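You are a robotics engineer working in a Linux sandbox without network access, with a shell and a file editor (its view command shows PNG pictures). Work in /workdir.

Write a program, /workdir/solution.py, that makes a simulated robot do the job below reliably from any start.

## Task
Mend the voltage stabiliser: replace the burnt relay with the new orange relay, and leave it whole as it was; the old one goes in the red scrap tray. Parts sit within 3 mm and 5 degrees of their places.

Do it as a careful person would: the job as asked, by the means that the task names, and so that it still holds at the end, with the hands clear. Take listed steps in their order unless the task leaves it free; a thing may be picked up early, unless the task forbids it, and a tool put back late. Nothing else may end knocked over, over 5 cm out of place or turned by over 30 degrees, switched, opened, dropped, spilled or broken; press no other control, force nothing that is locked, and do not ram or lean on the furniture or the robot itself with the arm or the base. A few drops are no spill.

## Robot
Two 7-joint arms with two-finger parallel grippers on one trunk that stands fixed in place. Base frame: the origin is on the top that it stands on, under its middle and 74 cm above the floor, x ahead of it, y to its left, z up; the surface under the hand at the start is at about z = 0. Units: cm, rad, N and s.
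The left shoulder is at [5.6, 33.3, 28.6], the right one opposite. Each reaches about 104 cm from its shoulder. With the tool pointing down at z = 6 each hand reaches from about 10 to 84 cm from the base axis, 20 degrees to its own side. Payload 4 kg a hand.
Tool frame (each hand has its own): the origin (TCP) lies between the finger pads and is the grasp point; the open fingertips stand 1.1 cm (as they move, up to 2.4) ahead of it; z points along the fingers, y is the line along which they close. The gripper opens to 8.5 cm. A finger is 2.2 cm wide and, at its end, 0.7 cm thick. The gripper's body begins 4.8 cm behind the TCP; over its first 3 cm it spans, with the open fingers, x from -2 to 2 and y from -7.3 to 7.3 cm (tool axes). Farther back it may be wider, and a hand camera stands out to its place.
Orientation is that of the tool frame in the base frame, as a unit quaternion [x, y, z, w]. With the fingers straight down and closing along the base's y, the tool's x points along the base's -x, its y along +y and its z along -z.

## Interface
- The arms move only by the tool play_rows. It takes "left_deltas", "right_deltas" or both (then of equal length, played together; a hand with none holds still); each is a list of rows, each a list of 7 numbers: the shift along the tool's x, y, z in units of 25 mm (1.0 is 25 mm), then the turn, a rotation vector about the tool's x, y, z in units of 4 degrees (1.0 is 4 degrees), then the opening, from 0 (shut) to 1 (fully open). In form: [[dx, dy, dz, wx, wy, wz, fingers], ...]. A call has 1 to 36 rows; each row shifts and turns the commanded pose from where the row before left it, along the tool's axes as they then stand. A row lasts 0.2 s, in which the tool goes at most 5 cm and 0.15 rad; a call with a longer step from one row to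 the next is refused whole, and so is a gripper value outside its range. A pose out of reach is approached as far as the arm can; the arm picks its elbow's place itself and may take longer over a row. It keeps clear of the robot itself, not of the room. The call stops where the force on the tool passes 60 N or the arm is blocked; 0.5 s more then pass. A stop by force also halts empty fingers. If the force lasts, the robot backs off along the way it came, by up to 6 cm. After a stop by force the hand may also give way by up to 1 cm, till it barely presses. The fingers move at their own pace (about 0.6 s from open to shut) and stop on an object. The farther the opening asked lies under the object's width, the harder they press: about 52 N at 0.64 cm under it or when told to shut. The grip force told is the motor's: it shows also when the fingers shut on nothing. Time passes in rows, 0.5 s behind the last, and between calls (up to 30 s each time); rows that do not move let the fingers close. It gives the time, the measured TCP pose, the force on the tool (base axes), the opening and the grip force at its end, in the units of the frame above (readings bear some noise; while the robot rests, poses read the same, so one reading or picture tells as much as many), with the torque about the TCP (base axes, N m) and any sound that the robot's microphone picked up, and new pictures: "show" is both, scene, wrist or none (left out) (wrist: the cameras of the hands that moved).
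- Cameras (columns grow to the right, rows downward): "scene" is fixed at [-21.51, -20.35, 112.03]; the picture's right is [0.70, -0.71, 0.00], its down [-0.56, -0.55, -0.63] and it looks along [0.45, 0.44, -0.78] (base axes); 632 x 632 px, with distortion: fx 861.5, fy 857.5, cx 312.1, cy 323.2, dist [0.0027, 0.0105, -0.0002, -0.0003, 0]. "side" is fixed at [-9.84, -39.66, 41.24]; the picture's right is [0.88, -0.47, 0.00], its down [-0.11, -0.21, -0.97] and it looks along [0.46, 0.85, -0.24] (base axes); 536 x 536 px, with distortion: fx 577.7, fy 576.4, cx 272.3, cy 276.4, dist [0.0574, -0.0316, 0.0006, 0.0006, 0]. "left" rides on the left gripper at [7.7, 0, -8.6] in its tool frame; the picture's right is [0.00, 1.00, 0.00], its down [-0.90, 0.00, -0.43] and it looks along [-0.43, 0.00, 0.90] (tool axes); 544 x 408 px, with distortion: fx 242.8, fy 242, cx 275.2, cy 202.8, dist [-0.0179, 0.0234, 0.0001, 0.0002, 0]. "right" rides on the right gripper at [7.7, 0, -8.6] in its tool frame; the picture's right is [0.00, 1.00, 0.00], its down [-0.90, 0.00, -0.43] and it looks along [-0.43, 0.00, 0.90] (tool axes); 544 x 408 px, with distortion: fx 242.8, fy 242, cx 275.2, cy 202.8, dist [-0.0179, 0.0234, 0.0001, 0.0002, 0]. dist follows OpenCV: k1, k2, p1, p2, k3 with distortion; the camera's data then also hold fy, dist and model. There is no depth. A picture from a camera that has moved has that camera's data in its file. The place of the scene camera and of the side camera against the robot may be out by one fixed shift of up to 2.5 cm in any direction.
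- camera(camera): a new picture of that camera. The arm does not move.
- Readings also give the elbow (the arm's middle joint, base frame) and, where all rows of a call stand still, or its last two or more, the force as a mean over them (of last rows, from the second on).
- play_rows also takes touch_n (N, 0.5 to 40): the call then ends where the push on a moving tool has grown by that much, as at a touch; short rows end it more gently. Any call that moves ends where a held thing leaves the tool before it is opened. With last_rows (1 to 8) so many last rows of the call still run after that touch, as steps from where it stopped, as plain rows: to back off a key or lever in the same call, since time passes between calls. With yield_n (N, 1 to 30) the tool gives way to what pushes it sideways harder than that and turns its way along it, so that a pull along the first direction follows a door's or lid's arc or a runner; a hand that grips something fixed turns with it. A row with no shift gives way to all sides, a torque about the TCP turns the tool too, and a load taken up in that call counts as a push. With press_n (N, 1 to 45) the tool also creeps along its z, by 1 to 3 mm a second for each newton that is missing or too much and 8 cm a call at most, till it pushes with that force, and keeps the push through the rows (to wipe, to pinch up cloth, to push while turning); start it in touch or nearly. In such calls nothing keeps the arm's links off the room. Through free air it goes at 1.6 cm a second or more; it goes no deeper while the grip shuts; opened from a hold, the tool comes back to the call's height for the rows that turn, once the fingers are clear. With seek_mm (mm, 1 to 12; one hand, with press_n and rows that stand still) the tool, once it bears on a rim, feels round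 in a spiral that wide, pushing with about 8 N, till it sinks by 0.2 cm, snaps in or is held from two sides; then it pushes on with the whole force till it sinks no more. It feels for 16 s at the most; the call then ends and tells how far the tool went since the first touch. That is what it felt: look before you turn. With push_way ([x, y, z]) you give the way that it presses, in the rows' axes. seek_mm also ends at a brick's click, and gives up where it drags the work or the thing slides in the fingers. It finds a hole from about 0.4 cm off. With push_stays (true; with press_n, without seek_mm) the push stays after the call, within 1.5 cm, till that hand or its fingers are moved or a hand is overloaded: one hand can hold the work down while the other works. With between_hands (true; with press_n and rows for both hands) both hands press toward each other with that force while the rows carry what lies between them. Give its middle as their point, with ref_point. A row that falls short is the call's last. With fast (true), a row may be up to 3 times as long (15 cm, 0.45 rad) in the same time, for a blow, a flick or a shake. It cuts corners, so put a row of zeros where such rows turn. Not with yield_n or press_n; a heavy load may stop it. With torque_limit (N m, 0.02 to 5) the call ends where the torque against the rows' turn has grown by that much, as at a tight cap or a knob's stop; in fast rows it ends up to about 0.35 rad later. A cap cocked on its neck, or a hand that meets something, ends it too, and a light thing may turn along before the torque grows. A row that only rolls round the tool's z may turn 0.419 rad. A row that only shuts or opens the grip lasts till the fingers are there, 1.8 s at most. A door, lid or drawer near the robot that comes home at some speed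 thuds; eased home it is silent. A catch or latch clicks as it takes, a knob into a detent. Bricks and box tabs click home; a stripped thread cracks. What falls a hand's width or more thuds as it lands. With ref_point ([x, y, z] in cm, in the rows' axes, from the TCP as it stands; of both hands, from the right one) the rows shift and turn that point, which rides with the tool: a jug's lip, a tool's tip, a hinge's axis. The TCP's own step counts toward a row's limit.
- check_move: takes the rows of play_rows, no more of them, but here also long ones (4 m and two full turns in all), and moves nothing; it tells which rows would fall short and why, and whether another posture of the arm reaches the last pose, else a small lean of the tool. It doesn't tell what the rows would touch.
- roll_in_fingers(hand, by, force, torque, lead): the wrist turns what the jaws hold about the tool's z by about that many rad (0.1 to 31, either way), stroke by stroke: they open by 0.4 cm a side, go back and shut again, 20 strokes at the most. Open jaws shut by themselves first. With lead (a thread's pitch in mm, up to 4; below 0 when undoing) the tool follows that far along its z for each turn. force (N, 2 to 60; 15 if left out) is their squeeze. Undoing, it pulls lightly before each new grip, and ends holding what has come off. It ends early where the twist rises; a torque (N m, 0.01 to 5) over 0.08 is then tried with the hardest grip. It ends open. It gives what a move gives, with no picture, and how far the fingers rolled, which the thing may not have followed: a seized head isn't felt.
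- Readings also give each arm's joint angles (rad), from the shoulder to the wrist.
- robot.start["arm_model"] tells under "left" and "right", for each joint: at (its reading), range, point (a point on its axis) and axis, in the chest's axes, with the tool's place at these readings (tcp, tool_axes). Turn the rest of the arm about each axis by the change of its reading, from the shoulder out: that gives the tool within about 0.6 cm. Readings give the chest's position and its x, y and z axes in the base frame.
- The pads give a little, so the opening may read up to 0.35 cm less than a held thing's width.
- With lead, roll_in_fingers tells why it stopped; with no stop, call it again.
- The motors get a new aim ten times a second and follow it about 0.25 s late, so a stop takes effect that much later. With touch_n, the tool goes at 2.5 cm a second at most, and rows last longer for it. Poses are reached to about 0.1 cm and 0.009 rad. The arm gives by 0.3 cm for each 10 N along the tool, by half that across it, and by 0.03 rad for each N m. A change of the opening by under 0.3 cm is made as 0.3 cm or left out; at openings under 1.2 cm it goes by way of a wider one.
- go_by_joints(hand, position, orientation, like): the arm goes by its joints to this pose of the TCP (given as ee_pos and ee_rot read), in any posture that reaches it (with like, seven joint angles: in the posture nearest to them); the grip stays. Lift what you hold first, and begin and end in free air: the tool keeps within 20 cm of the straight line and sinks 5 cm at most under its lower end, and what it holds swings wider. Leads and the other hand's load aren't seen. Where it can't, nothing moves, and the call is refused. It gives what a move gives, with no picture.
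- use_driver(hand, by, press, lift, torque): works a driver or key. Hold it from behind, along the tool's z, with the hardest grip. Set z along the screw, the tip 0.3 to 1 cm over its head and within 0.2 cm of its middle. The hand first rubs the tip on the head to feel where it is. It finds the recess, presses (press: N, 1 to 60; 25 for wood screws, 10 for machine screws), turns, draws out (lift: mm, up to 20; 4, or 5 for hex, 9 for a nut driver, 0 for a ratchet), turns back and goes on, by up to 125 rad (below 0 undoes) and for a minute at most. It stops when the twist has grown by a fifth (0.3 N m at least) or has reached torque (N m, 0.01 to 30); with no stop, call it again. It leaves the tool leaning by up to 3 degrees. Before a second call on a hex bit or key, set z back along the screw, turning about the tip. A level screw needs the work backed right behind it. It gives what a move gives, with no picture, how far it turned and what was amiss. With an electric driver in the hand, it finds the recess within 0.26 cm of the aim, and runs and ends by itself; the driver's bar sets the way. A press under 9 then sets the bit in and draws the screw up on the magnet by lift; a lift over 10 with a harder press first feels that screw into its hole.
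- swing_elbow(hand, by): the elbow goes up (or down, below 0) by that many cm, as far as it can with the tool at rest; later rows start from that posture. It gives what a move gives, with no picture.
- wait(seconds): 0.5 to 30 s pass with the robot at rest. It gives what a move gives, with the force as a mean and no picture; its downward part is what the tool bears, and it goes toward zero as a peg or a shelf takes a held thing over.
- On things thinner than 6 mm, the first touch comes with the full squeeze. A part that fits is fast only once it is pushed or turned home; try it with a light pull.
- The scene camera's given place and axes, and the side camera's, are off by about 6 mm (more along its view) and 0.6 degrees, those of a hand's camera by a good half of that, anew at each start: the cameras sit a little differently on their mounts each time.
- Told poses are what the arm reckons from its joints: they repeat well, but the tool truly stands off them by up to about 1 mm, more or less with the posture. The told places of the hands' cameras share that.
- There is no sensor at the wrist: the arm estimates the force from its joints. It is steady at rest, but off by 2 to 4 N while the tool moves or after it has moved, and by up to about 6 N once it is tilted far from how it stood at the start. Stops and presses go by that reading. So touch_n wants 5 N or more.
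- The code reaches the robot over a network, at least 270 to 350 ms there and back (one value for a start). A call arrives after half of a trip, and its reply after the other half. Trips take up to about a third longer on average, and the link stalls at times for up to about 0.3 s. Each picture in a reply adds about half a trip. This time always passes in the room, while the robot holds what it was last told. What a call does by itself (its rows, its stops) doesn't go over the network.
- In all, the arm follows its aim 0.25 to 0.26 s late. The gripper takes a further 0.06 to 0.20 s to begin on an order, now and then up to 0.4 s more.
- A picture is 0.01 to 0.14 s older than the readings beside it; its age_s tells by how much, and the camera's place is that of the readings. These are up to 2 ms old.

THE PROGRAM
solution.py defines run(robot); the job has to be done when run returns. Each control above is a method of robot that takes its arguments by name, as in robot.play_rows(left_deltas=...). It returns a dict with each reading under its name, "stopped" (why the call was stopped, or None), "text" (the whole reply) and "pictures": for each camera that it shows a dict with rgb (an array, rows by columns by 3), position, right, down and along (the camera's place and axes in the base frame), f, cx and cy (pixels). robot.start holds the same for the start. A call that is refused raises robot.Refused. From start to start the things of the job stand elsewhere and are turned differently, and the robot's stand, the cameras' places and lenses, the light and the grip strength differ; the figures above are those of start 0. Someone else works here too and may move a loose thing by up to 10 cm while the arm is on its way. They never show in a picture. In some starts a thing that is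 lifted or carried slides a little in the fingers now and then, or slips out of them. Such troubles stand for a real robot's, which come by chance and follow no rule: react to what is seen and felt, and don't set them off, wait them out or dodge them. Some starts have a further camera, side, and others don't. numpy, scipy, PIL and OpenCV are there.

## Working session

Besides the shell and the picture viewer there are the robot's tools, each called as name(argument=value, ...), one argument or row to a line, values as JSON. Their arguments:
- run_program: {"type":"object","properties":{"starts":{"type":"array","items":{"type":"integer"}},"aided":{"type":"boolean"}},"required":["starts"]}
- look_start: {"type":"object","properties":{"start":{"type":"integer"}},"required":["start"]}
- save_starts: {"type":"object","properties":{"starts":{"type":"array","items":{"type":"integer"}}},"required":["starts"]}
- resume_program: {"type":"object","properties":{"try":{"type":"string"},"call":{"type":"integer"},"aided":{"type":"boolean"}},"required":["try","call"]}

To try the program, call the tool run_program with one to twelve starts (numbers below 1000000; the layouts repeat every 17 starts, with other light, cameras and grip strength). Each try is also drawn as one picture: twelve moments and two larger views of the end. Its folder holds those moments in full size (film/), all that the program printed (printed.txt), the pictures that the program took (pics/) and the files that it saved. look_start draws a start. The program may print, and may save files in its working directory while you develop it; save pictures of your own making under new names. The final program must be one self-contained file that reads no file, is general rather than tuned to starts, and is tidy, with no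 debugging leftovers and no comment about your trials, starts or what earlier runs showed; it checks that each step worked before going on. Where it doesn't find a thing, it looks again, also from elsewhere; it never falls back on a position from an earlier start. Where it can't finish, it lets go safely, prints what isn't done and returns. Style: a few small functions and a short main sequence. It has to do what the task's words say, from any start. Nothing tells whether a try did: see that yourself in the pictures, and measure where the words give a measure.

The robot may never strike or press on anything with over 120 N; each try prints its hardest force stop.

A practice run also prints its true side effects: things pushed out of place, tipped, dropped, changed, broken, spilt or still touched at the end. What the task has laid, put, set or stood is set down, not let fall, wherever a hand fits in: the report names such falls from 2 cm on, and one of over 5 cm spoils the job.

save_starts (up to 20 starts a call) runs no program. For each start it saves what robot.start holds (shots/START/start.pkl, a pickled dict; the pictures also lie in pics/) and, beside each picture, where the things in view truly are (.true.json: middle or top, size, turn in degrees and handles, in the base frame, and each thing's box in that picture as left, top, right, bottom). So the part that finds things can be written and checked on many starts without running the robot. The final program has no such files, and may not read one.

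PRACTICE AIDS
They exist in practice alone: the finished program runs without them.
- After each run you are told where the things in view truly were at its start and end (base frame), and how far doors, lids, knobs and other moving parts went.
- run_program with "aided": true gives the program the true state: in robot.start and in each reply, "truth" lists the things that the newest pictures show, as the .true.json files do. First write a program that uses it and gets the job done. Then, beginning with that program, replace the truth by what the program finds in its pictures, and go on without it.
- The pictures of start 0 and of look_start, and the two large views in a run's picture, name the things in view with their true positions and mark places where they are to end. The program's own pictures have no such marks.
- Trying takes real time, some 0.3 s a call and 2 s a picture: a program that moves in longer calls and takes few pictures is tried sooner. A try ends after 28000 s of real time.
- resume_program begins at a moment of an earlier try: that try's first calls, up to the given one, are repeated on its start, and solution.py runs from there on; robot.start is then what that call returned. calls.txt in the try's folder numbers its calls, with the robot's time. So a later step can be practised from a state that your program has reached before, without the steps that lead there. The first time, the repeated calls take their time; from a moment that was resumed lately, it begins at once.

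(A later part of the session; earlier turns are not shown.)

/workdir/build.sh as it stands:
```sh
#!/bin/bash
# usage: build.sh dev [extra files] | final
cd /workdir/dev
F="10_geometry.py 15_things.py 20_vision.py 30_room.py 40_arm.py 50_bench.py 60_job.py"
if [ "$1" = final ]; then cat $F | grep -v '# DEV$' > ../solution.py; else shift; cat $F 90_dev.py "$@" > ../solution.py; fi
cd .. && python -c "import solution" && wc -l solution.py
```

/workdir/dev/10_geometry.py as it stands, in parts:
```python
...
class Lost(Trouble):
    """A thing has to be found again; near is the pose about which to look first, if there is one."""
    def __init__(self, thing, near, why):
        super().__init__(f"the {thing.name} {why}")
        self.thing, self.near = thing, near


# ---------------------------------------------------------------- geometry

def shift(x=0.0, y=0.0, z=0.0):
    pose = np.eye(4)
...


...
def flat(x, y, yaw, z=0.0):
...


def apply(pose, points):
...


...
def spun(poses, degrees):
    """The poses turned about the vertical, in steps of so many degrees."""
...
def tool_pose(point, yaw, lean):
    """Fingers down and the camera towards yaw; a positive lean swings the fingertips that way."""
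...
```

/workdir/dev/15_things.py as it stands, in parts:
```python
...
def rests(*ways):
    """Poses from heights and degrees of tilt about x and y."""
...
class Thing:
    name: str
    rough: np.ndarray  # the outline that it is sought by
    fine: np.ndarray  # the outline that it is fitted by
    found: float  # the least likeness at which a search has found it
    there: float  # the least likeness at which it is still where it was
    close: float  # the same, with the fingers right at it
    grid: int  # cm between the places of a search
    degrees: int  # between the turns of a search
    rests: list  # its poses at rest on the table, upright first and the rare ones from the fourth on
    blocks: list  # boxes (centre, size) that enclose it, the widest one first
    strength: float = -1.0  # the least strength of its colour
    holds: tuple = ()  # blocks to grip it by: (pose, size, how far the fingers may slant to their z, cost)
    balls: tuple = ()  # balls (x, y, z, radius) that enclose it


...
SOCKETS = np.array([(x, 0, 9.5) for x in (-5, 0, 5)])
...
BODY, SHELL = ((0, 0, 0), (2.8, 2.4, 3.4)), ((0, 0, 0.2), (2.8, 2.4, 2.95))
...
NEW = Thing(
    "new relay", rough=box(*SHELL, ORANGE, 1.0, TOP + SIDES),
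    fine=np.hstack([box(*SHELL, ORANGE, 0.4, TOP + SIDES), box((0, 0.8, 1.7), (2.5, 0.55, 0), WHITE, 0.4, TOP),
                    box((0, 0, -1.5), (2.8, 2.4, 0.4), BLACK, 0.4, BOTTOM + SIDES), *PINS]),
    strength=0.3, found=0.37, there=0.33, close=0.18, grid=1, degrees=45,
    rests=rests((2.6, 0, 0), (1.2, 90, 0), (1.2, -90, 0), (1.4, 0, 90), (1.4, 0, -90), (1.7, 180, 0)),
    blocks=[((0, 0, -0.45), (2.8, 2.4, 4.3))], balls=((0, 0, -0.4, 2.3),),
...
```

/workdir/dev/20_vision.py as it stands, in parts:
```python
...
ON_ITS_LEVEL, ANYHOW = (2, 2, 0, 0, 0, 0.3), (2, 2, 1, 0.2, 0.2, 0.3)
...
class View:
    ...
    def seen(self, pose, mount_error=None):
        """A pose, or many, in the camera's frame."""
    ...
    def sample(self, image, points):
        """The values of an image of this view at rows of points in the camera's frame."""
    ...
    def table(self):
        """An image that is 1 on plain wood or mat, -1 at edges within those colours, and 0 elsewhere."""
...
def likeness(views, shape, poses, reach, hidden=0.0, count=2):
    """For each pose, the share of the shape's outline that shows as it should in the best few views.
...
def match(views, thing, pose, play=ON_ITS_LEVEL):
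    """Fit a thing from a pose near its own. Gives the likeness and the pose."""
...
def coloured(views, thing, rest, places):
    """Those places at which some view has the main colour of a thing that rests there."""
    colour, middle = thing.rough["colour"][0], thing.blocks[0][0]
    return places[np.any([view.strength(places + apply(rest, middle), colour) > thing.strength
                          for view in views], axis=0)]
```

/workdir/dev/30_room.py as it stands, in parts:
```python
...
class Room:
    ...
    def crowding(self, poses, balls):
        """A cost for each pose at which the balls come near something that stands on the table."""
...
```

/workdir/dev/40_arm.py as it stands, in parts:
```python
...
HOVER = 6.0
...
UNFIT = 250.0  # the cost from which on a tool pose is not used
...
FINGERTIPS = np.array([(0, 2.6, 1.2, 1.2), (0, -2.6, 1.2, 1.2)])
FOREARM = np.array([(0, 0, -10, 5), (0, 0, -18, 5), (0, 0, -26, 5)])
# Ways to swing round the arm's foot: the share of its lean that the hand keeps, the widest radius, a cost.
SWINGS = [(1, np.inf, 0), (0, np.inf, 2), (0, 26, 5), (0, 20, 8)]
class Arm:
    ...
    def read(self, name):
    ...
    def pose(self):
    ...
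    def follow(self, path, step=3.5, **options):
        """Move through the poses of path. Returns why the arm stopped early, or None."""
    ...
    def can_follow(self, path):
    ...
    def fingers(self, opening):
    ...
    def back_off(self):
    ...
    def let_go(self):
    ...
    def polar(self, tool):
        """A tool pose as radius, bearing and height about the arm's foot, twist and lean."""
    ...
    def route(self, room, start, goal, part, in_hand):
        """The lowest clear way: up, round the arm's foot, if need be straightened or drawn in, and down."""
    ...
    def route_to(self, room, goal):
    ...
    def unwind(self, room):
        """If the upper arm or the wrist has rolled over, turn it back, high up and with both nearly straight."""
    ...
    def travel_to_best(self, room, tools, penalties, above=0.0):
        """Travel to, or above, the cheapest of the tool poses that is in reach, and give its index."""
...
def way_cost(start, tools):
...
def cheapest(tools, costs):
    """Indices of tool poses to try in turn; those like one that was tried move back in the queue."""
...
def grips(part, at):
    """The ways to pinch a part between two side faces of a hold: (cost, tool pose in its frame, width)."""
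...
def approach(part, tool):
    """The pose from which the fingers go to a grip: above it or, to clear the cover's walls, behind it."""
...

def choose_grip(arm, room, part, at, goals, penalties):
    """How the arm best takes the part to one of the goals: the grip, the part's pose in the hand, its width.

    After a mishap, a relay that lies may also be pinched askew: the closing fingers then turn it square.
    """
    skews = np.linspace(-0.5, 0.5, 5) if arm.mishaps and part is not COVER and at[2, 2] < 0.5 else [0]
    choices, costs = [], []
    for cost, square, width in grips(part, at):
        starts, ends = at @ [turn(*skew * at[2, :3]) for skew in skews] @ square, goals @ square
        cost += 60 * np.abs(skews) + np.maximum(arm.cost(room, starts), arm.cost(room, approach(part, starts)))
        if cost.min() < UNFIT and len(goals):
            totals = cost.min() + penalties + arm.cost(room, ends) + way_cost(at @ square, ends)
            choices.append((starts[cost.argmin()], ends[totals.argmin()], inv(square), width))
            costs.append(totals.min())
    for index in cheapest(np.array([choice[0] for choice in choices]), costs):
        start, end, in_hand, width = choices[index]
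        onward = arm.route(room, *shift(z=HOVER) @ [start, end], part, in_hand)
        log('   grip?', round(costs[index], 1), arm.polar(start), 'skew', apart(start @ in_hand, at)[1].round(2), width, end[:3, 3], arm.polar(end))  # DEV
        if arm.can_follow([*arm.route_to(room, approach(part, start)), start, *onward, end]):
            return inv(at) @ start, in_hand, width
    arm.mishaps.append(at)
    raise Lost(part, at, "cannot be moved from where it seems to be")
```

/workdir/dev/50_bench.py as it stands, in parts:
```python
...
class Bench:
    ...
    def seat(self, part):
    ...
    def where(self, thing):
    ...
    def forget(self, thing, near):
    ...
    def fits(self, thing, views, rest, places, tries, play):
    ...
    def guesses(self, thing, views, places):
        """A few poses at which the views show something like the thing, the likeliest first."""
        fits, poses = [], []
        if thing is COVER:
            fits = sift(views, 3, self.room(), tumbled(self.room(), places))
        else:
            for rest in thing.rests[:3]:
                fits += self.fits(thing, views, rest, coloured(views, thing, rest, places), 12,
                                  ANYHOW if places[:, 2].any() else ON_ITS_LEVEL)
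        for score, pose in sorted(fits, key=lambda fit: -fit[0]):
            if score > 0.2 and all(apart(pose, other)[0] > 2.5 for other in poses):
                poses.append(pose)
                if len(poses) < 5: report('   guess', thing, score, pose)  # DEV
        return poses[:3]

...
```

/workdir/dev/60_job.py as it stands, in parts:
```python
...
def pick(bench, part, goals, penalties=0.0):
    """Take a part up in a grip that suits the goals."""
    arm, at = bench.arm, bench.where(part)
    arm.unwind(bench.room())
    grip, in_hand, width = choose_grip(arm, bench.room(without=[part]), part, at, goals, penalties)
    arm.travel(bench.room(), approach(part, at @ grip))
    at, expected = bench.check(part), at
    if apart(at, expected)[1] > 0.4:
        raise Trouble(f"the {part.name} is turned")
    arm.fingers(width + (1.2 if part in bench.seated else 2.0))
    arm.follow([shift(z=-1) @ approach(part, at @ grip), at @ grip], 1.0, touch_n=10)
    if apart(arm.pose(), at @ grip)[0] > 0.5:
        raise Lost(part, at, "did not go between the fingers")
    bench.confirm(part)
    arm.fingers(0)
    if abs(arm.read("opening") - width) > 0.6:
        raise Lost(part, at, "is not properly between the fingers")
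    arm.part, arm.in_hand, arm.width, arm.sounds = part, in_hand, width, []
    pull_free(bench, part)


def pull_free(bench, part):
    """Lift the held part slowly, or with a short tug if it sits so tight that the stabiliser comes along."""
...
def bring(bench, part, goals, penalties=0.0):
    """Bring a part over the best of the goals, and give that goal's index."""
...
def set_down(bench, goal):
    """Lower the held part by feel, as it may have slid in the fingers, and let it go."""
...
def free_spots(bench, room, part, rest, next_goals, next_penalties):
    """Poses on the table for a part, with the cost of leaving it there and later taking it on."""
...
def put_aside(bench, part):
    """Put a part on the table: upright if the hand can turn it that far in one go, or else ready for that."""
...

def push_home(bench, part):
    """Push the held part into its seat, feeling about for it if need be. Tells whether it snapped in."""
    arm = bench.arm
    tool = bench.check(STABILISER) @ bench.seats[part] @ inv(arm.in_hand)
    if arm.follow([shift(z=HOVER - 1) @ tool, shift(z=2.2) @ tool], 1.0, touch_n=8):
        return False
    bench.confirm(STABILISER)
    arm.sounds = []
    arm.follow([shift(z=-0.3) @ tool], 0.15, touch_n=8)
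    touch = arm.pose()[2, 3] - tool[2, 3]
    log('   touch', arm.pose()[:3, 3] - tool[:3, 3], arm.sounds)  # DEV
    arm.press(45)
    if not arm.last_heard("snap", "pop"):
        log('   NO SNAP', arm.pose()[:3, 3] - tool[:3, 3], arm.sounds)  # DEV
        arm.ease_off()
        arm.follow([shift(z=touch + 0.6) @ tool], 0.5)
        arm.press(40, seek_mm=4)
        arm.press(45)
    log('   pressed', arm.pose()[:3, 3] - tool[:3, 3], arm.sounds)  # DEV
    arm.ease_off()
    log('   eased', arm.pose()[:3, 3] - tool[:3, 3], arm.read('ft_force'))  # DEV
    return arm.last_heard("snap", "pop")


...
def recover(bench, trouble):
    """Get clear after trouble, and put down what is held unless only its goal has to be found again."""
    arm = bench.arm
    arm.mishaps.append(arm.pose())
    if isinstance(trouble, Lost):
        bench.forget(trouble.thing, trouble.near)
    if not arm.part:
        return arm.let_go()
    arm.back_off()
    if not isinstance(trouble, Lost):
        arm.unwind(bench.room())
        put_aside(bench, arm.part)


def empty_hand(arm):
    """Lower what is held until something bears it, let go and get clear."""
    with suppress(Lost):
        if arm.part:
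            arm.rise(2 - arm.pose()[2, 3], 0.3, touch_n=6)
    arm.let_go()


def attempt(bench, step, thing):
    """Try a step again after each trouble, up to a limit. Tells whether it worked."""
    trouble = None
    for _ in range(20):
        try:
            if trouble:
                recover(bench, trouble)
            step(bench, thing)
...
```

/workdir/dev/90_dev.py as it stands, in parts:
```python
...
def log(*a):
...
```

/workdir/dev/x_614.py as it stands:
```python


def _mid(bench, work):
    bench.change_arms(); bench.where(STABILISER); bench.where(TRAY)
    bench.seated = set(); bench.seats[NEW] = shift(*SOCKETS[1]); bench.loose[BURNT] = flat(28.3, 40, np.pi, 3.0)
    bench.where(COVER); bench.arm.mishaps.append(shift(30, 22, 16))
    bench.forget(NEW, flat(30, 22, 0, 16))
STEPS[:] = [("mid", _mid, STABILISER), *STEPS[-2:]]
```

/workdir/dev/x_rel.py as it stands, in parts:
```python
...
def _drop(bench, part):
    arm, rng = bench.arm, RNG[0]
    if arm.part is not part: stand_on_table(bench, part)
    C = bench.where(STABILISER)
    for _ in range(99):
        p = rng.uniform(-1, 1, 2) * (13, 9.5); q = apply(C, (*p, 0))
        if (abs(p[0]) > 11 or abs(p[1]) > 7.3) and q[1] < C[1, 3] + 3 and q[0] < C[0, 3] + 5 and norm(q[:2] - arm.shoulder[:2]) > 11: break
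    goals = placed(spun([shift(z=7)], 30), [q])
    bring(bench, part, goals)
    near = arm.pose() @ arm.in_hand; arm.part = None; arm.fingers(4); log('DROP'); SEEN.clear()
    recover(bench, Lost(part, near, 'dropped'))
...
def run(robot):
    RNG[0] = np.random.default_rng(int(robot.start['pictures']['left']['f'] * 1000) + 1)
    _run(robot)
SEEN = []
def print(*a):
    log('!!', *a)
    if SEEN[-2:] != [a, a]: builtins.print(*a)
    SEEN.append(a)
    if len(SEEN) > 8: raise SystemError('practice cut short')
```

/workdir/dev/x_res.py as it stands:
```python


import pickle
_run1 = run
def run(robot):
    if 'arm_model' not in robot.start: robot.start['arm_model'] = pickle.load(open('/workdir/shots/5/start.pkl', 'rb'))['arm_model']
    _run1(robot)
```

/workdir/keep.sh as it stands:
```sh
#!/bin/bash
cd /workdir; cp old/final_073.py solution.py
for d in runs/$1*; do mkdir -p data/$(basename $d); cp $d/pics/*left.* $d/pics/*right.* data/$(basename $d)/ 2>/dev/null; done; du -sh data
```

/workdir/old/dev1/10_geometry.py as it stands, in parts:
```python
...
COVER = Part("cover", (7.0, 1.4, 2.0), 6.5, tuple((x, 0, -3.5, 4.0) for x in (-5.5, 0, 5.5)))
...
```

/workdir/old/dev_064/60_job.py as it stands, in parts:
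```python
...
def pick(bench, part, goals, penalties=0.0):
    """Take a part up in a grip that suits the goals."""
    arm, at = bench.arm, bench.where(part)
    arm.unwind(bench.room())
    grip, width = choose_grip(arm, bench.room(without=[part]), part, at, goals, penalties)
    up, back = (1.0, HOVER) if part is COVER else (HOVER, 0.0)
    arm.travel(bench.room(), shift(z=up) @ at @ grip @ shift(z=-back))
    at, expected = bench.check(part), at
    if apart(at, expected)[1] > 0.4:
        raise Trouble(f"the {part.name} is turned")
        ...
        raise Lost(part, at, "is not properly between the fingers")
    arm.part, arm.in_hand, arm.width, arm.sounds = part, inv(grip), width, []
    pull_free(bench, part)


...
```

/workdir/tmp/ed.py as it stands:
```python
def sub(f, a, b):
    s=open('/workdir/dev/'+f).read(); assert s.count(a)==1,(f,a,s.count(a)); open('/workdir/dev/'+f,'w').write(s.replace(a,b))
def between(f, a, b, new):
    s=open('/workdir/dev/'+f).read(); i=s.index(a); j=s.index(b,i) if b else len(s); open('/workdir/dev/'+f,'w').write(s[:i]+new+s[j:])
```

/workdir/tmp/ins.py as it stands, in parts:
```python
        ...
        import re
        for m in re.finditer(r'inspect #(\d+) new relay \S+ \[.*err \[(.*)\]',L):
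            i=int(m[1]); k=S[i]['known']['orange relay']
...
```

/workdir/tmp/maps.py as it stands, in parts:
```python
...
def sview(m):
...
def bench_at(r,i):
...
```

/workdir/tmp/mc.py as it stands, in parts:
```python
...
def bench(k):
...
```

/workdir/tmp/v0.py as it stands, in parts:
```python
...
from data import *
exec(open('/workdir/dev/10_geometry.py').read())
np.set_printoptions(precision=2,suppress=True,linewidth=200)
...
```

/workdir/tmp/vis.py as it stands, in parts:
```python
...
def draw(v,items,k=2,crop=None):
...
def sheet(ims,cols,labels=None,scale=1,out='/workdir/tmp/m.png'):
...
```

```bash
cd /workdir; sed -n '/== fit new/,$p' runs/075_start614/log.txt | sed 's/new relay //; s/  */ /g' | grep guess | cut -c1-50 | head -21; cd tmp; cat > h614.py <<'E'
from maps import *
from vis import draw
np.set_printoptions(precision=2,suppress=True,linewidth=200)
b,S=bench_at('075_start614',14); b.seated=set(); b.seats[NEW]=shift(*SOCKETS[1]); ims=[]
P=flat(31.3,25,np.radians(-146))@NEW.rests[5]
for i in (14,40):
    views=[sview(m) for m in S[i-2:i+1]]
    print([round(float(likeness([v],NEW.rough,P[None],.8)[0]),2) for v in views],[round(float(match([v],NEW,P)[0]),2) for v in views], match(views,NEW,P)[0])
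    places=b.places(NEW,flat(30,22,0,16))
    for rest in NEW.rests[:3]+NEW.rests[5:]:
        c=coloured(views,NEW,rest,places); F=b.fits(NEW,views,rest,c,12,ANYHOW)
        print(len(c),'nearest',norm(c-(31.3,25,0),axis=1).min().round(1),[(round(float(s),2),p[:3,3].round().astype(int).tolist()) for s,p in sorted(F,key=lambda f:-f[0])[:5]])
    ims+=[draw(v,[(NEW.fine,P)],3,400) for v in views]
    for v in views:
        for p in ((31,38,0.4),(33,35.2,2)): print(v.sample(v.colours,apply(v.seen(np.eye(4)),np.array([[p]])))[0,0],end=' ')
    print()
sheet(ims,3)
E
python h614.py
```

```text
 guess #14 0.29 [31.98 34.42 4.54] err [0.56 9.45 
 guess #14 0.24 [31.09 34.85 2.02] err [-0.62 9.55
 guess #14 0.23 [30.75 31.58 10.39] err [-1.07 6.5
 guess #14 0.22 [31.26 31.94 7.65] err [-0.17 6.95
 guess #23 0.35 [29.35 36.01 1.61] err [-2.04 10.5
 guess #23 0.29 [30.9 31.6 9.83] err [-0.46 6.67 7
 guess #23 0.28 [31.96 34.49 4.45] err [0.54 9.52 
 guess #23 0.2 [25.9 26.01 13.67] err [-5.45 0.9 1
 guess #34 0.33 [31.09 25.29 1.2 ] err [-0.56 0.65
 guess #34 0.23 [43.37 -9.78 2.6 ] err [ 11.97 -34
 guess #34 0.21 [33.02 34.76 1.2 ] err [ 1.25 9.53
 guess #40 0.33 [31.15 31.7 13.45] err [-0.27 7.13
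 guess #40 0.27 [26.93 27.3 14.97] err [-4.46 2.23
 guess #40 0.26 [23.98 36. 2.47] err [-7.46 11.05 
 guess #40 0.25 [31.72 30.54 10.96] err [0.54 5.17
 guess #49 0.31 [31.07 31.74 13.36] err [-0.35 7.1
 guess #49 0.27 [26.68 27.35 14.92] err [-4.75 2.2
 guess #49 0.26 [30.08 35.1 3.13] err [-1.33 9.68 
 guess #49 0.24 [34.01 35.07 1.32] err [ 2.95 10.3
 guess #60 0.36 [31. 25.07 1.2 ] err [-0.67 0.4 -1
 guess #60 0.27 [26.68 35.98 1.2 ] err [-4.66 10.5
[0.7, 0.6, 0.4] [0.65, 0.36, 0.16] 0.49943684214739736
501 nearest 1.2 [(0.29, [32, 34, 5]), (0.27, [32, 34, 5]), (0.22, [31, 32, 8]), (0.2, [31, 32, 8]), (0.19, [26, 26, 14])]
485 nearest 1.2 [(0.24, [31, 35, 2]), (0.21, [32, 32, 7]), (0.21, [31, 32, 8]), (0.19, [32, 34, 4]), (0.19, [34, 35, 1])]
439 nearest 1.0 [(0.23, [31, 32, 10]), (0.22, [31, 36, 2]), (0.22, [31, 32, 8]), (0.21, [31, 31, 9]), (0.2, [32, 32, 7])]
501 nearest 1.2 [(0.18, [32, 36, 2]), (0.17, [32, 36, 2]), (0.17, [27, 30, 11]), (0.16, [27, 30, 11]), (0.15, [32, 36, 2])]
[145.37  58.7   58.06  87.31] [102.78  30.1   29.52  73.26] [165.54  77.39  78.71  88.15] [132.67  43.06  40.2   92.47] [162.42  78.23  78.49  84.29] [169.96  76.98  76.91  93.27] 
[0.53, 0.56, 0.65] [0.65, 0.46, 0.28] 0.541859645893327
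426 nearest 7.8 [(0.27, [27, 27, 15]), (0.26, [27, 27, 15]), (0.26, [24, 36, 2]), (0.24, [31, 31, 14]), (0.21, [27, 28, 15])]
424 nearest 7.8 [(0.31, [31, 32, 14]), (0.3, [31, 32, 13]), (0.25, [32, 31, 11]), (0.24, [28, 34, 4]), (0.23, [34, 35, 2])]
394 nearest 8.6 [(0.33, [31, 32, 13]), (0.28, [31, 32, 13]), (0.23, [32, 34, 3]), (0.22, [32, 31, 11]), (0.22, [28, 34, 4])]
426 nearest 7.8 [(0.2, [30, 30, 11]), (0.19, [31, 29, 12]), (0.18, [30, 35, 4]), (0.17, [31, 29, 12]), (0.16, [30, 29, 12])]
[160.    68.1   68.07  91.93] [120.44  38.33  35.49  84.96] [169.39  77.19  77.8   92.2 ] [146.16  50.91  47.55  98.62] [178.94  85.86  86.59  93.08] [166.94  71.09  70.51  96.49] 
```

View /workdir/tmp/m.png

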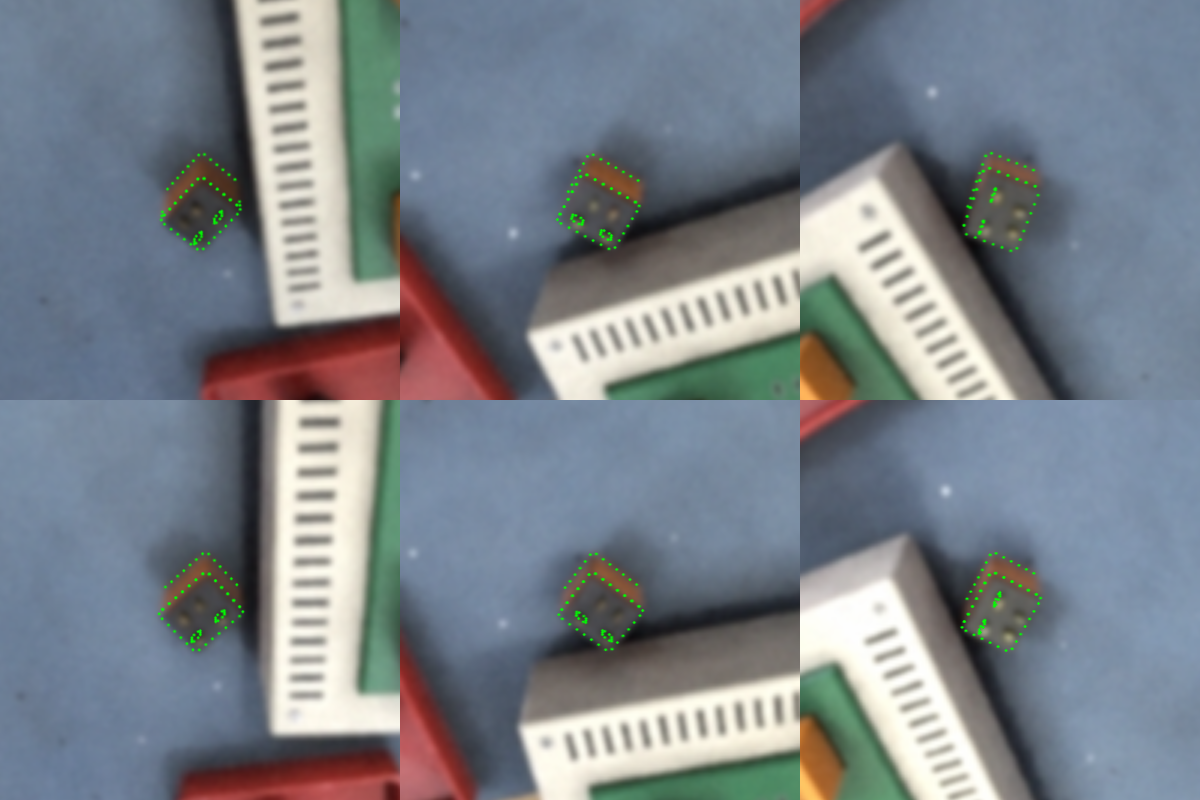

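```bash
cd /workdir/tmp; cp -r ../dev ../old/dev_075; python - <<'E'
from ed import *
sub('15_things.py','(1.2, -90, 0), (1.4, 0, 90), (1.4, 0, -90), (1.7, 180, 0))','(1.2, -90, 0), (1.7, 180, 0), (1.4, 0, 90), (1.4, 0, -90))')
sub('15_things.py','upright first and the rare ones from the fourth on','upright first and the rare ones last')
sub('20_vision.py','''    colour, middle = thing.rough["colour"][0], thing.blocks[0][0]
''','''    if rest[2, 2] < -0.9:
        return places  # on its head, a relay shows too little of its colour
    colour, middle = thing.rough["colour"][0], thing.blocks[0][0]
''')
sub('50_bench.py','for rest in thing.rests[:3]:','for rest in thing.rests[:4]:')
between('40_arm.py','def choose_grip(','    arm.mishaps.append(at)','''def choose_grip(arm, room, part, at, goals, penalties):
    """The grip, and its width, with which the arm best takes the part to one of the goals."""
    choices, costs = [], []
    for cost, grip, width in grips(part, at):
        cost += arm.cost(room, np.array([at @ grip, approach(part, at @ grip)])).max()
        if cost < UNFIT and len(goals):
            totals = cost + penalties + arm.cost(room, goals @ grip) + way_cost(at @ grip, goals @ grip)
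            choices.append((grip, width, goals[totals.argmin()]))
            costs.append(totals.min())
    for index in cheapest(np.array([choice[0] for choice in choices]), costs):
        grip, width, goal = choices[index]
        log('   grip?', round(costs[index], 1), arm.polar(at @ grip), 'skew 0', width, goal[:3, 3], arm.polar(goal @ grip))  # DEV
        onward = arm.route(room, *shift(z=HOVER) @ [at, goal] @ grip, part, inv(grip))
        if arm.can_follow([*arm.route_to(room, approach(part, at @ grip)), at @ grip, *onward, goal @ grip]):
            return grip, width
''')
sub('60_job.py','grip, in_hand, width = choose_grip','grip, width = choose_grip')
sub('60_job.py','part, in_hand, width, []','part, inv(grip), width, []')
E
cd ..; ./build.sh dev; cd tmp; cat > h614.py <<'E'
from maps import *
import time
np.set_printoptions(precision=2,suppress=True,linewidth=200)
s.report=lambda tag,th,sc,p: print('   ',round(float(sc),2),p[:3,3],round(float(p[2,2]),1),end=';')
b,S=bench_at('075_start614',14); b.seated=set(); b.seats[NEW]=shift(*SOCKETS[1])
for i,n in ((14,3),(23,3),(34,5),(40,3),(60,5)):
    views=[sview(m) for m in S[i-n+1:i+1]]; t=time.process_time()
    b.guesses(NEW,views,b.places(NEW,flat(30,22,0,16) if n==3 else None)); print(' t',round(time.process_time()-t,1))
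E
python h614.py; cp ../old/final_073.py ../solution.py
```

```text
1274 solution.py
    0.49 [31.28 25.    1.94] -1.0;    0.29 [31.98 34.42  4.54] 1.0;    0.24 [31.09 34.85  2.02] 0.1;    0.23 [30.75 31.58 10.39] 0.2; t 3.0
    0.5 [31.28 24.98  1.93] -1.0;    0.35 [29.35 36.01  1.61] -0.0;    0.29 [30.9  31.6   9.83] 1.0;    0.28 [31.96 34.49  4.45] 1.0; t 2.8
    0.44 [31.3  24.92  1.7 ] -1.0;    0.23 [43.37 -9.78  2.6 ] 1.0;    0.21 [33.02 34.76  1.2 ] 0.0; t 3.5
    0.54 [31.31 24.99  2.13] -1.0;    0.33 [31.15 31.7  13.45] -0.1;    0.27 [26.93 27.3  14.97] 1.0;    0.26 [23.98 36.    2.47] 1.0; t 3.1
    0.37 [31.2 25.1  1.7] -1.0;    0.27 [26.68 35.98  1.2 ] 0.0;    0.25 [ 43.72 -10.68   1.2 ] 0.0; t 3.4
```

```bash
cd /workdir/tmp; python - <<'E'
from ed import *
sub('10_geometry.py','''        self.thing, self.near = thing, near
''','''        self.thing, self.near = thing, near


class Awkward(Lost):
    """The hand gets no proper hold of a part where it seems to be."""
''')
sub('40_arm.py','raise Lost(part, at, "cannot be moved','raise Awkward(part, at, "cannot be moved')
sub('60_job.py','raise Lost(part, at, "did not go','raise Awkward(part, at, "did not go')
sub('60_job.py','raise Lost(part, at, "is not properly','raise Awkward(part, at, "is not properly')
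sub('60_job.py','def push_home(','''def draw_out(bench, relay):
    """Pinch a relay that is hard to get at whichever way the hand fits, and move it to the open table."""
    arm, (x, y, z) = bench.arm, bench.where(relay)[:3, 3]
    at, room = shift(x, y, max(z, 2.0)), bench.room(without=[relay])
    tools = at @ spun([tool_pose((0, 0, 0), 0, lean) @ shift(z=-1.1) for lean in np.linspace(-1, 1, 15)], 10)
    arm.unwind(room)
    tool = tools[arm.travel_to_best(room, tools, room.crowding(tools, FINGERTIPS) + 8 * tools[:, 2, 0] ** 2, HOVER)]
    log('   grip? draw', arm.cost(room, tool[None]), arm.polar(tool), 'skew - -')  # DEV
    arm.fingers(6.0)
    if not arm.follow([tool], 1.0, touch_n=10):
        arm.fingers(0)
    log('   grip? pinch', arm.read("opening"), (arm.pose() - tool)[:3, 3], 'skew - -')  # DEV
    if not 2.0 < arm.read("opening") < 5.2:
        raise Lost(relay, at, "could not be drawn out")
    arm.part, arm.in_hand, arm.width = relay, inv(tool) @ at, min(BODY[1])
    pull_free(bench, relay)
    goals, penalties = free_spots(bench, room, relay, relay.rests[0], bench.seat(relay)[None], 0.0)
    set_down(bench, goals[bring(bench, relay, goals, penalties - penalties.min(initial=UNFIT))])
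    bench.forget(relay, bench.where(relay))


def push_home(''')
between('60_job.py','    if not arm.part:\n        return arm.let_go()','def empty_hand','''    if arm.part:
        arm.back_off()
        if not isinstance(trouble, Lost):
            arm.unwind(bench.room())
            put_aside(bench, arm.part)
    else:
        arm.let_go()
        if isinstance(trouble, Awkward) and trouble.thing not in {COVER, *bench.seated}:
            draw_out(bench, trouble.thing)


''')
E
grep -n "def free_spots" -A22 ../dev/60_job.py
```

```text
64:def free_spots(bench, room, part, rest, next_goals, next_penalties):
65-    """Poses on the table for a part, with the cost of leaving it there and later taking it on."""
66-    goals, penalties = room.spots(part, rest)
67-    radius = norm(goals[:, :2, 3] - bench.arm.shoulder[:2], axis=1)
68-    penalties += 0.1 * (apart(goals, bench.seat(part))[0] + beyond(28.0, radius) + beyond(16.0, goals[:, 0, 3]))
69-    for other, pose in bench.loose.items():
70-        if other.holds and other is not part:
71-            penalties += 0.1 * beyond(18.0, apart(goals, pose)[0])
72-    penalties += onward_cost(bench.arm, room, part, goals, next_goals, next_penalties)
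73-    return goals[penalties < UNFIT], penalties[penalties < UNFIT]
74-
75-
76-def put_aside(bench, part):
77-    """Put a part on the table: upright if the hand can turn it that far in one go, or else ready for that."""
78-    room, later_room = bench.room(without=[part]), bench.room(without=[part, *bench.seated])
79-    upright = free_spots(bench, later_room, part, part.rests[0], bench.seat(part)[None], 0.0)
80-    lying = [free_spots(bench, room, part, rest, *upright) for rest in part.rests if abs(rest[2, 2]) < 0.5]
81-    goals, penalties = map(np.concatenate, zip(upright, *lying))
82-    set_down(bench, goals[bring(bench, part, goals, penalties - penalties.min(initial=UNFIT))])
83-    bench.check(part)
84-
85-
86-def draw_out(bench, relay):
```

```bash
cd /workdir/tmp; python - <<'E'
from ed import *
sub('60_job.py','''    goals, penalties = free_spots(bench, room, relay, relay.rests[0], bench.seat(relay)[None], 0.0)
    set_down(bench, goals[bring(bench, relay, goals, penalties - penalties.min(initial=UNFIT))])
''','''    goals, penalties = upright_spots(bench, relay)
    set_down(bench, goals[bring(bench, relay, goals, penalties + room.crowding(goals, ELBOW_ROOM))])
''')
sub('60_job.py','''def put_aside(bench, part):''','''def upright_spots(bench, part):
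    later_room = bench.room(without=[part, *bench.seated])
    return free_spots(bench, later_room, part, part.rests[0], bench.seat(part)[None], 0.0)


def put_aside(bench, part):''')
sub('60_job.py','''    room, later_room = bench.room(without=[part]), bench.room(without=[part, *bench.seated])
    upright = free_spots(bench, later_room, part, part.rests[0], bench.seat(part)[None], 0.0)
''','''    room, upright = bench.room(without=[part]), upright_spots(bench, part)
''')
sub('40_arm.py','''# Ways to swing round''','''ELBOW_ROOM = np.array([(0, 0, 2, 6)])  # the space that a relay needs to be gripped from any side
# Ways to swing round''')
E
cd ..; sed -i 's/ELBOW_ROOM/LEEWAY/' dev/40_arm.py dev/60_job.py; ./build.sh dev x_res.py x_614.py
```

```text
1322 solution.py
```

resume_program(
  try="074_start614",
  call=106,
  aided=true,
)

```text
start 614: the program ran to its end; ended at 1173 s after 332 calls; force stops 0; side effects: none; picture: runs/076_start614/film.png
truly, at the start (base frame, cm): voltage stabiliser middle [21.8, 20.2, 3.9], turned -96.0 degrees; orange relay middle [22.4, 25.2, 9.1], turned 84.0 degrees; orange relay middle [21.2, 15.3, 9.1], turned 84.0 degrees; orange relay middle [39.3, 32.8, 1.2], turned -31.0 degrees; clear cover middle [21.8, 20.2, 10.8], turned -96.0 degrees; burnt relay middle [21.8, 20.2, 9.1], turned 84.0 degrees; red scrap tray top [28.3, 40.0, 0.4], turned 90.0 degrees; relay block middle [26.8, 4.0, 0.8], turned -90.0 degrees; orange pack cover middle [46.3, -15.5, 6.6], turned -90.0 degrees; leaflet middle [58.4, 20.1, 13.3], turned -98.0 degrees; cell holder middle [36.3, -15.5, 0.9], turned -90.0 degrees; yellow banana plug middle [40.7, 58.2, 0.6], turned 90.0 degrees; yellow banana plug middle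 [40.7, 63.4, 0.6], turned 90.0 degrees; cell holder middle [26.8, -15.5, 0.9], turned -90.0 degrees; black banana plug middle [40.7, 70.2, 0.6], turned 90.0 degrees; yellow banana lead middle [28.5, 60.8, 0.3]
truly, at the end (base frame, cm): voltage stabiliser middle [21.8, 20.2, 3.9], turned -96.0 degrees; orange relay middle [22.4, 25.2, 9.1], turned 84.0 degrees; orange relay middle [21.2, 15.3, 9.1], turned 84.0 degrees; orange relay middle [21.8, 20.2, 9.1], turned 84.0 degrees; clear cover middle [21.8, 20.2, 10.8], turned 83.0 degrees; burnt relay middle [28.4, 40.1, 2.6], turned 120.0 degrees; red scrap tray top [28.3, 40.0, 0.4], turned 90.0 degrees; relay block middle [26.8, 4.0, 0.8], turned -90.0 degrees; teal cell middle [31.6, -45.8, 3.8], turned -60.0 degrees; teal cell middle [27.0, -45.8, 3.8], turned 160.0 degrees; teal cell middle [31.6, -50.0, 3.8], turned 80.0 degrees; teal cell middle [27.0, -50.0, 3.8], turned 90.0 degrees; red scrap tray middle [28.3, 40.0, 1.5], turned -90.0 degrees; teal cell middle [31.6, -54.2, 3.8], turned 10.0 degrees; blue spacer middle [37.3, -32.5, 1.5], turned 90.0 degrees; fuse block middle [39.8, -38.7, 0.7], turned -90.0 degrees
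Trouble: the new relay did not go between the fingers.
Trouble: the cover has left the fingers.
Trouble: the cover has left the fingers.
The stabiliser is mended.
```

```bash
cd /workdir; ./keep.sh 076; sed -n '/== fit new/,/== fit cover/p' runs/076_start614/log.txt | sed 's/new relay //; s/  */ /g' | cut -c1-110 | grep -v "guess\|confirm" | head -30
sed -e 's/ and q\[1\] < C\[1, 3\] + 3 and q\[0\] < C\[0, 3\] + 5//' -e "s/raise SystemError('practice cut short')/builtins.print('practice cut short'); raise Cut/" -e 's/^    _run(robot)/    with suppress(Cut): _run(robot)/' dev/x_rel.py > dev/x_rel2.py; echo 'class Cut(Exception): pass' >> dev/x_rel2.py
sed -i -e "s/raise SystemError('practice cut short')/builtins.print('practice cut short'); raise Cut/" -e 's/^    _run(robot)/    with suppress(Cut): _run(robot)/' dev/x_rel.py; echo 'class Cut(Exception): pass' >> dev/x_rel.py; ./build.sh dev x_rel2.py
```

```text
1000M	data
== fit t 420.0 cpu 64
inspect #16 0.47 [31.31 25.02 1.7 ] err [-0.09 0.02 -0.07] yaw -1.2 tilt 180/180
inspect #18 0.14 [32.01 33.46 1.7 ] err [ 0.61 8.46 -0.07] yaw 55.3 tilt 180/180
inspect #20 0.32 [32.95 36.33 1.4 ] err [ 1.98 11.3 -0.8 ] yaw -39.0 tilt 90/180
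 grip? 43.7 [26.96 -0.29 2.88 0.88 -0.61] skew 0 2.4 [38. 18. 1.4] [35.57 -0.47 2.08 1.78 0.96]
check #21 0.61 [31.3 24.83 1.7 ] err [-0.1 -0.17 -0.07] yaw 0.9 tilt 180/180
!! Trouble: the did not go between the fingers.
inspect #26 0.46 [31.31 25.05 1.7 ] err [-0.09 0.05 -0.07] yaw -1.5 tilt 180/180
inspect #28 0.24 [32.33 32.01 14.16] err [ 1.36 7.01 11.95] yaw 55.2 tilt 88/180
inspect #30 0.27 [27.89 35.98 1.2 ] err [-3.51 10.55 -1. ] yaw 144.7 tilt 90/180
 grip? draw [0.5] [26.83 -0.3 3.06 0.13 -0.29] skew - -
 grip? pinch 3.68 [-0.01 -0.04 0. ] skew - -
 set [-0.06 -0.07 -0.56]
inspect #35 0.73 [35.99 18. 1.7 ] err [-0.01 0. -0.07] yaw -1.7 tilt 180/180
 grip? 26.2 [33.33 -0.44 2.83 1.83 -0.7 ] skew 0 2.4 [38. 16. 1.4] [36.51 -0.52 2.16 1.83 0.87]
check #36 0.73 [36.02 17.76 1.7 ] err [ 0.02 -0.24 -0.07] yaw -0.3 tilt 180/180
 set [-0.06 -0.02 0.3 ]
check #38 0.58 [37.94 15.81 1.4 ] err [0.03 0.1 0. ] yaw -179.5 tilt 90/90
 grip? 8.3 [36.09 -0.47 2.88 1.77 -0.61] skew 0 2.4 [40. 8. 2.6] [42.39 -0.67 3.46 1.72 0.96]
check #39 0.83 [37.92 15.62 1.4 ] err [-0. -0.1 0. ] yaw 179.4 tilt 90/90
 set [ 0.1 -0.01 0.07]
check #41 0.58 [40.1 7.92 2.6 ] err [-0. 0.02 -0.03] yaw 0.1 tilt 0/0
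 grip? 21.1 [42.36 -0.64 3.76 1.69 0.17] skew 0 2.4 [21.7 20.18 9.5 ] [20.39 -0.69 10.66 2.15 0.17]
check #42 0.61 [40.05 7.87 2.6 ] err [-0.05 -0.03 -0.03] yaw 0.5 tilt 0/0
 held #44 0 [21.67 20.24 15.47] err [-0.13 0.04 -0.06] yaw 0.1 tilt 0/0
check #44 stabiliser 0.81 [21.78 20.28 0. ] err [-0.02 0.08 0. ] yaw 179.4 tilt 0/0
 held #45 0 [21.87 20.27 11.71] err [-0.03 -0.03 -0.02] yaw 0.6 tilt 0/1
 touch [-0.04 -0.01 0.48] ['']
 pressed [-0.02 0.02 -0.03] ['', 'snap']
 eased [-0.03 0.01 -0.03] [-0.2, 1.2, 5.6]
1334 solution.py
```

run_program(
  starts=[2,6,10,11],
  aided=true,
)

```text
start 2: the program ran to its end; ended at 1127 s after 468 calls; force stops 0; side effects: none; picture: runs/077_start2/film.png
truly, at the start (base frame, cm): voltage stabiliser middle [21.8, 20.2, 3.9], turned -96.0 degrees; orange relay middle [22.4, 25.2, 9.1], turned 84.0 degrees; orange relay middle [21.2, 15.3, 9.1], turned 84.0 degrees; orange relay middle [39.3, 32.8, 1.2], turned -31.0 degrees; clear cover middle [21.8, 20.2, 10.8], turned -96.0 degrees; burnt relay middle [21.8, 20.2, 9.1], turned 84.0 degrees; red scrap tray top [28.3, 40.0, 0.4], turned 90.0 degrees; yellow banana plug middle [40.7, 58.2, 0.6], turned 90.0 degrees; yellow banana plug middle [40.7, 63.4, 0.6], turned 90.0 degrees; orange pack cover middle [46.3, -15.5, 6.6], turned -90.0 degrees; relay block middle [26.8, 4.0, 0.8], turned -90.0 degrees; yellow banana lead middle [28.5, 60.8, 0.3]; black banana plug middle [40.7, 70.2, 0.6], turned 90.0 degrees; leaflet middle [58.4, 20.1, 13.3], turned -98.0 degrees; black banana plug middle [40.7, 75.4, 0.6], turned 90.0 degrees; cell holder middle [36.3, -15.5, 0.9], turned -90.0 degrees
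truly, at the end (base frame, cm): voltage stabiliser middle [21.8, 20.2, 3.9], turned -96.0 degrees; orange relay middle [22.4, 25.2, 9.1], turned 84.0 degrees; orange relay middle [21.2, 15.3, 9.1], turned 84.0 degrees; orange relay middle [13.0, 22.4, 2.2], turned 120.0 degrees; clear cover middle [21.8, 20.2, 10.8], turned -96.0 degrees; burnt relay middle [21.8, 20.2, 9.1], turned 84.0 degrees; relay block middle [26.8, 4.0, 0.8], turned -90.0 degrees; red scrap tray middle [28.3, 40.0, 1.5], turned -90.0 degrees; teal cell middle [31.6, -45.8, 3.8], turned -60.0 degrees; teal cell middle [27.0, -45.8, 3.8], turned 160.0 degrees; teal cell middle [31.6, -50.0, 3.8], turned 80.0 degrees; teal cell middle [27.0, -50.0, 3.8], turned 90.0 degrees; teal cell middle [31.6, -54.2, 3.8], turned 10.0 degrees; blue spacer middle [37.3, -32.5, 1.5], turned 90.0 degrees; cell block middle [29.3, -50.0, 1.2], turned -90.0 degrees; fuse block middle [39.8, -38.7, 0.7], turned -90.0 degrees
Trouble: the new relay did not go between the fingers.
Trouble: the new relay could not be drawn out.
Trouble: the new relay cannot be moved from where it seems to be.
Trouble: the new relay was not found.
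Trouble: the new relay did not go between the fingers.
Trouble: the new relay could not be drawn out.
Trouble: the new relay cannot be moved from where it seems to be.
Trouble: the new relay could not be drawn out.
Trouble: the new relay did not go between the fingers.
practice cut short

start 6: the program ran to its end; ended at 1142 s after 430 calls; force stops 0; side effects: none; picture: runs/077_start6/film.png
truly, at the start (base frame, cm): voltage stabiliser middle [20.0, 14.3, 3.9], turned -92.0 degrees; orange relay middle [20.1, 19.3, 9.1], turned 88.0 degrees; orange relay middle [19.8, 9.4, 9.1], turned 88.0 degrees; orange relay middle [33.2, 1.0, 1.2], turned -55.0 degrees; clear cover middle [20.0, 14.3, 10.8], turned -92.0 degrees; burnt relay middle [20.0, 14.3, 9.1], turned 88.0 degrees; red scrap tray top [23.3, 35.0, 0.4], turned 90.0 degrees; leaflet middle [49.4, 11.2, 13.3], turned -96.0 degrees; yellow banana plug middle [35.7, 53.2, 0.6], turned 90.0 degrees; relay block middle [21.8, -1.0, 0.8], turned -90.0 degrees; yellow banana plug middle [35.7, 58.4, 0.6], turned 90.0 degrees; orange pack cover middle [41.3, -20.5, 6.6], turned -90.0 degrees; black banana plug middle [35.7, 65.2, 0.6], turned 90.0 degrees; wiring chart middle [60.0, 73.8, 13.3], turned -90.0 degrees; black banana plug middle [35.7, 70.4, 0.6], turned 90.0 degrees; yellow banana lead middle [23.5, 55.8, 0.3]
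truly, at the end (base frame, cm): voltage stabiliser middle [20.0, 14.4, 3.9], turned -92.0 degrees; orange relay middle [20.1, 19.3, 9.1], turned 88.0 degrees; orange relay middle [19.8, 9.4, 9.1], turned 88.0 degrees; orange relay middle [31.8, -0.1, 2.2], turned -120.0 degrees; clear cover middle [20.0, 14.4, 10.8], turned -92.0 degrees; burnt relay middle [20.0, 14.4, 9.1], turned 88.0 degrees; red scrap tray top [23.3, 35.0, 0.4], turned 90.0 degrees; relay block middle [21.8, -1.0, 0.8], turned -90.0 degrees; leaflet middle [49.4, 11.2, 13.3], turned -96.0 degrees; orange pack cover middle [41.3, -20.5, 6.6], turned -90.0 degrees; cell holder middle [31.3, -20.5, 0.9], turned -90.0 degrees; cell holder middle [21.8, -20.5, 0.9], turned -90.0 degrees; blue spacer middle [32.3, -32.5, 1.5], turned 90.0 degrees; black thumb nut middle [38.3, -32.5, 0.8], turned 90.0 degrees; teal cell middle [26.6, -50.8, 3.8], turned -60.0 degrees; blue spacer middle [32.3, -37.5, 1.5], turned 90.0 degrees
Trouble: the new relay is not where it was.
Trouble: the new relay did not go between the fingers.
Trouble: the left hand did not get to its place.
Trouble: the new relay was not found.
Trouble: the new relay was not found.
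The stabiliser is mended.

start 10: the program ran to its end; ended at 1207 s after 446 calls; force stops 0; side effects: none; picture: runs/077_start10/film.png
truly, at the start (base frame, cm): voltage stabiliser middle [34.9, 22.7, 3.9], turned -94.0 degrees; orange relay middle [35.3, 27.6, 9.1], turned 86.0 degrees; orange relay middle [34.6, 17.7, 9.1], turned 86.0 degrees; orange relay middle [34.2, -0.4, 1.2], turned -86.0 degrees; clear cover middle [34.9, 22.7, 10.8], turned -94.0 degrees; burnt relay middle [34.9, 22.7, 9.1], turned 86.0 degrees; red scrap tray top [28.3, 40.0, 0.4], turned 90.0 degrees; yellow banana plug middle [40.7, 58.2, 0.6], turned 90.0 degrees; leaflet middle [57.7, 24.4, 13.3], turned -86.0 degrees; orange pack cover middle [46.3, -15.5, 6.6], turned -90.0 degrees; red scrap tray middle [28.3, 40.0, 1.5], turned -90.0 degrees; relay block middle [26.8, 4.0, 0.8], turned -90.0 degrees; yellow banana plug middle [40.7, 63.4, 0.6], turned 90.0 degrees; yellow banana lead middle [28.4, 60.8, 0.3]; cell holder middle [36.3, -15.5, 0.9], turned -90.0 degrees; black banana plug middle [40.7, 70.2, 0.6], turned 90.0 degrees
truly, at the end (base frame, cm): voltage stabiliser middle [34.8, 22.7, 3.9], turned -93.0 degrees; orange relay middle [35.1, 27.7, 9.1], turned 87.0 degrees; orange relay middle [34.5, 17.7, 9.1], turned 87.0 degrees; orange relay middle [45.1, 25.3, 1.2], turned -85.0 degrees; clear cover middle [34.8, 22.7, 10.8], turned -93.0 degrees; burnt relay middle [34.8, 22.7, 9.1], turned 87.0 degrees; red scrap tray top [28.3, 40.1, 0.4], turned 90.0 degrees; leaflet middle [57.9, 24.4, 13.3], turned -86.0 degrees; red scrap tray middle [28.3, 40.1, 1.5], turned -90.0 degrees; relay block middle [26.8, 4.0, 0.8],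 turned -90.0 degrees; teal cell middle [31.6, -45.8, 3.8], turned -60.0 degrees; teal cell middle [27.0, -45.8, 3.8], turned 160.0 degrees; yellow banana plug middle [40.7, 58.2, 0.6], turned 90.0 degrees; teal cell middle [31.6, -50.0, 3.8], turned 80.0 degrees; teal cell middle [27.0, -50.0, 3.8], turned 90.0 degrees; teal cell middle [31.6, -54.2, 3.8], turned 10.0 degrees
Trouble: the new relay did not go between the fingers.
Trouble: the new relay is turned.
Trouble: the new relay cannot be moved from where it seems to be.
Trouble: the new relay could not be drawn out.
Trouble: the new relay cannot be moved from where it seems to be.
Trouble: the new relay could not be drawn out.
Trouble: the new relay cannot be moved from where it seems to be.
Trouble: the new relay could not be drawn out.
Trouble: the new relay cannot be moved from where it seems to be.
Trouble: the new relay could not be drawn out.
Trouble: the new relay cannot be moved from where it seems to be.
practice cut short

start 11: the program ran to its end; ended at 910 s after 354 calls; force stops 0; side effects: none; picture: runs/077_start11/film.png
truly, at the start (base frame, cm): voltage stabiliser middle [20.0, 27.8, 3.9], turned -98.0 degrees; orange relay middle [20.7, 32.7, 9.1], turned 82.0 degrees; orange relay middle [19.2, 22.8, 9.1], turned 82.0 degrees; orange relay middle [32.4, 17.5, 1.2], turned -2.0 degrees; clear cover middle [20.0, 27.8, 10.8], turned -98.0 degrees; burnt relay middle [20.0, 27.8, 9.1], turned 82.0 degrees; red scrap tray top [23.3, 45.0, 0.4], turned 90.0 degrees; orange pack cover middle [41.3, -10.5, 6.6], turned -90.0 degrees; cell holder middle [31.3, -10.5, 0.9], turned -90.0 degrees; relay block middle [21.8, 9.0, 0.8], turned -90.0 degrees; leaflet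 middle [49.3, 26.4, 13.3], turned -97.0 degrees; cell holder middle [21.8, -10.5, 0.9], turned -90.0 degrees; black thumb nut middle [38.3, -22.5, 0.8], turned 90.0 degrees; blue spacer middle [32.3, -22.5, 1.5], turned 90.0 degrees; red scrap tray middle [23.3, 45.0, 1.5], turned -90.0 degrees; yellow banana plug middle [35.7, 63.2, 0.6], turned 90.0 degrees
truly, at the end (base frame, cm): voltage stabiliser middle [20.0, 27.7, 3.9], turned -99.0 degrees; orange relay middle [20.7, 32.7, 9.1], turned 81.0 degrees; orange relay middle [19.2, 22.8, 9.1], turned 81.0 degrees; orange relay middle [27.6, 17.2, 2.2], turned 90.0 degrees; clear cover middle [20.0, 27.7, 10.8], turned -99.0 degrees; burnt relay middle [20.0, 27.7, 9.1], turned 81.0 degrees; red scrap tray top [23.3, 45.2, 0.4], turned 91.0 degrees; relay block middle [21.8, 9.0, 0.8], turned -90.0 degrees; leaflet middle [49.3, 26.4, 13.3], turned -97.0 degrees; teal cell middle [26.6, -40.8, 3.8], turned -60.0 degrees; teal cell middle [26.6, -45.0, 3.8], turned 80.0 degrees; orange pack cover middle [41.3, -10.5, 6.6], turned -90.0 degrees; teal cell middle [26.6, -49.2, 3.8], turned 10.0 degrees; teal cell middle [22.0, -40.8, 3.8], turned 160.0 degrees; teal cell middle [22.0, -45.0, 3.8], turned 90.0 degrees; cell holder middle [21.8, -10.5, 0.9], turned -90.0 degrees
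Trouble: the new relay did not go between the fingers.
The stabiliser is mended.
```

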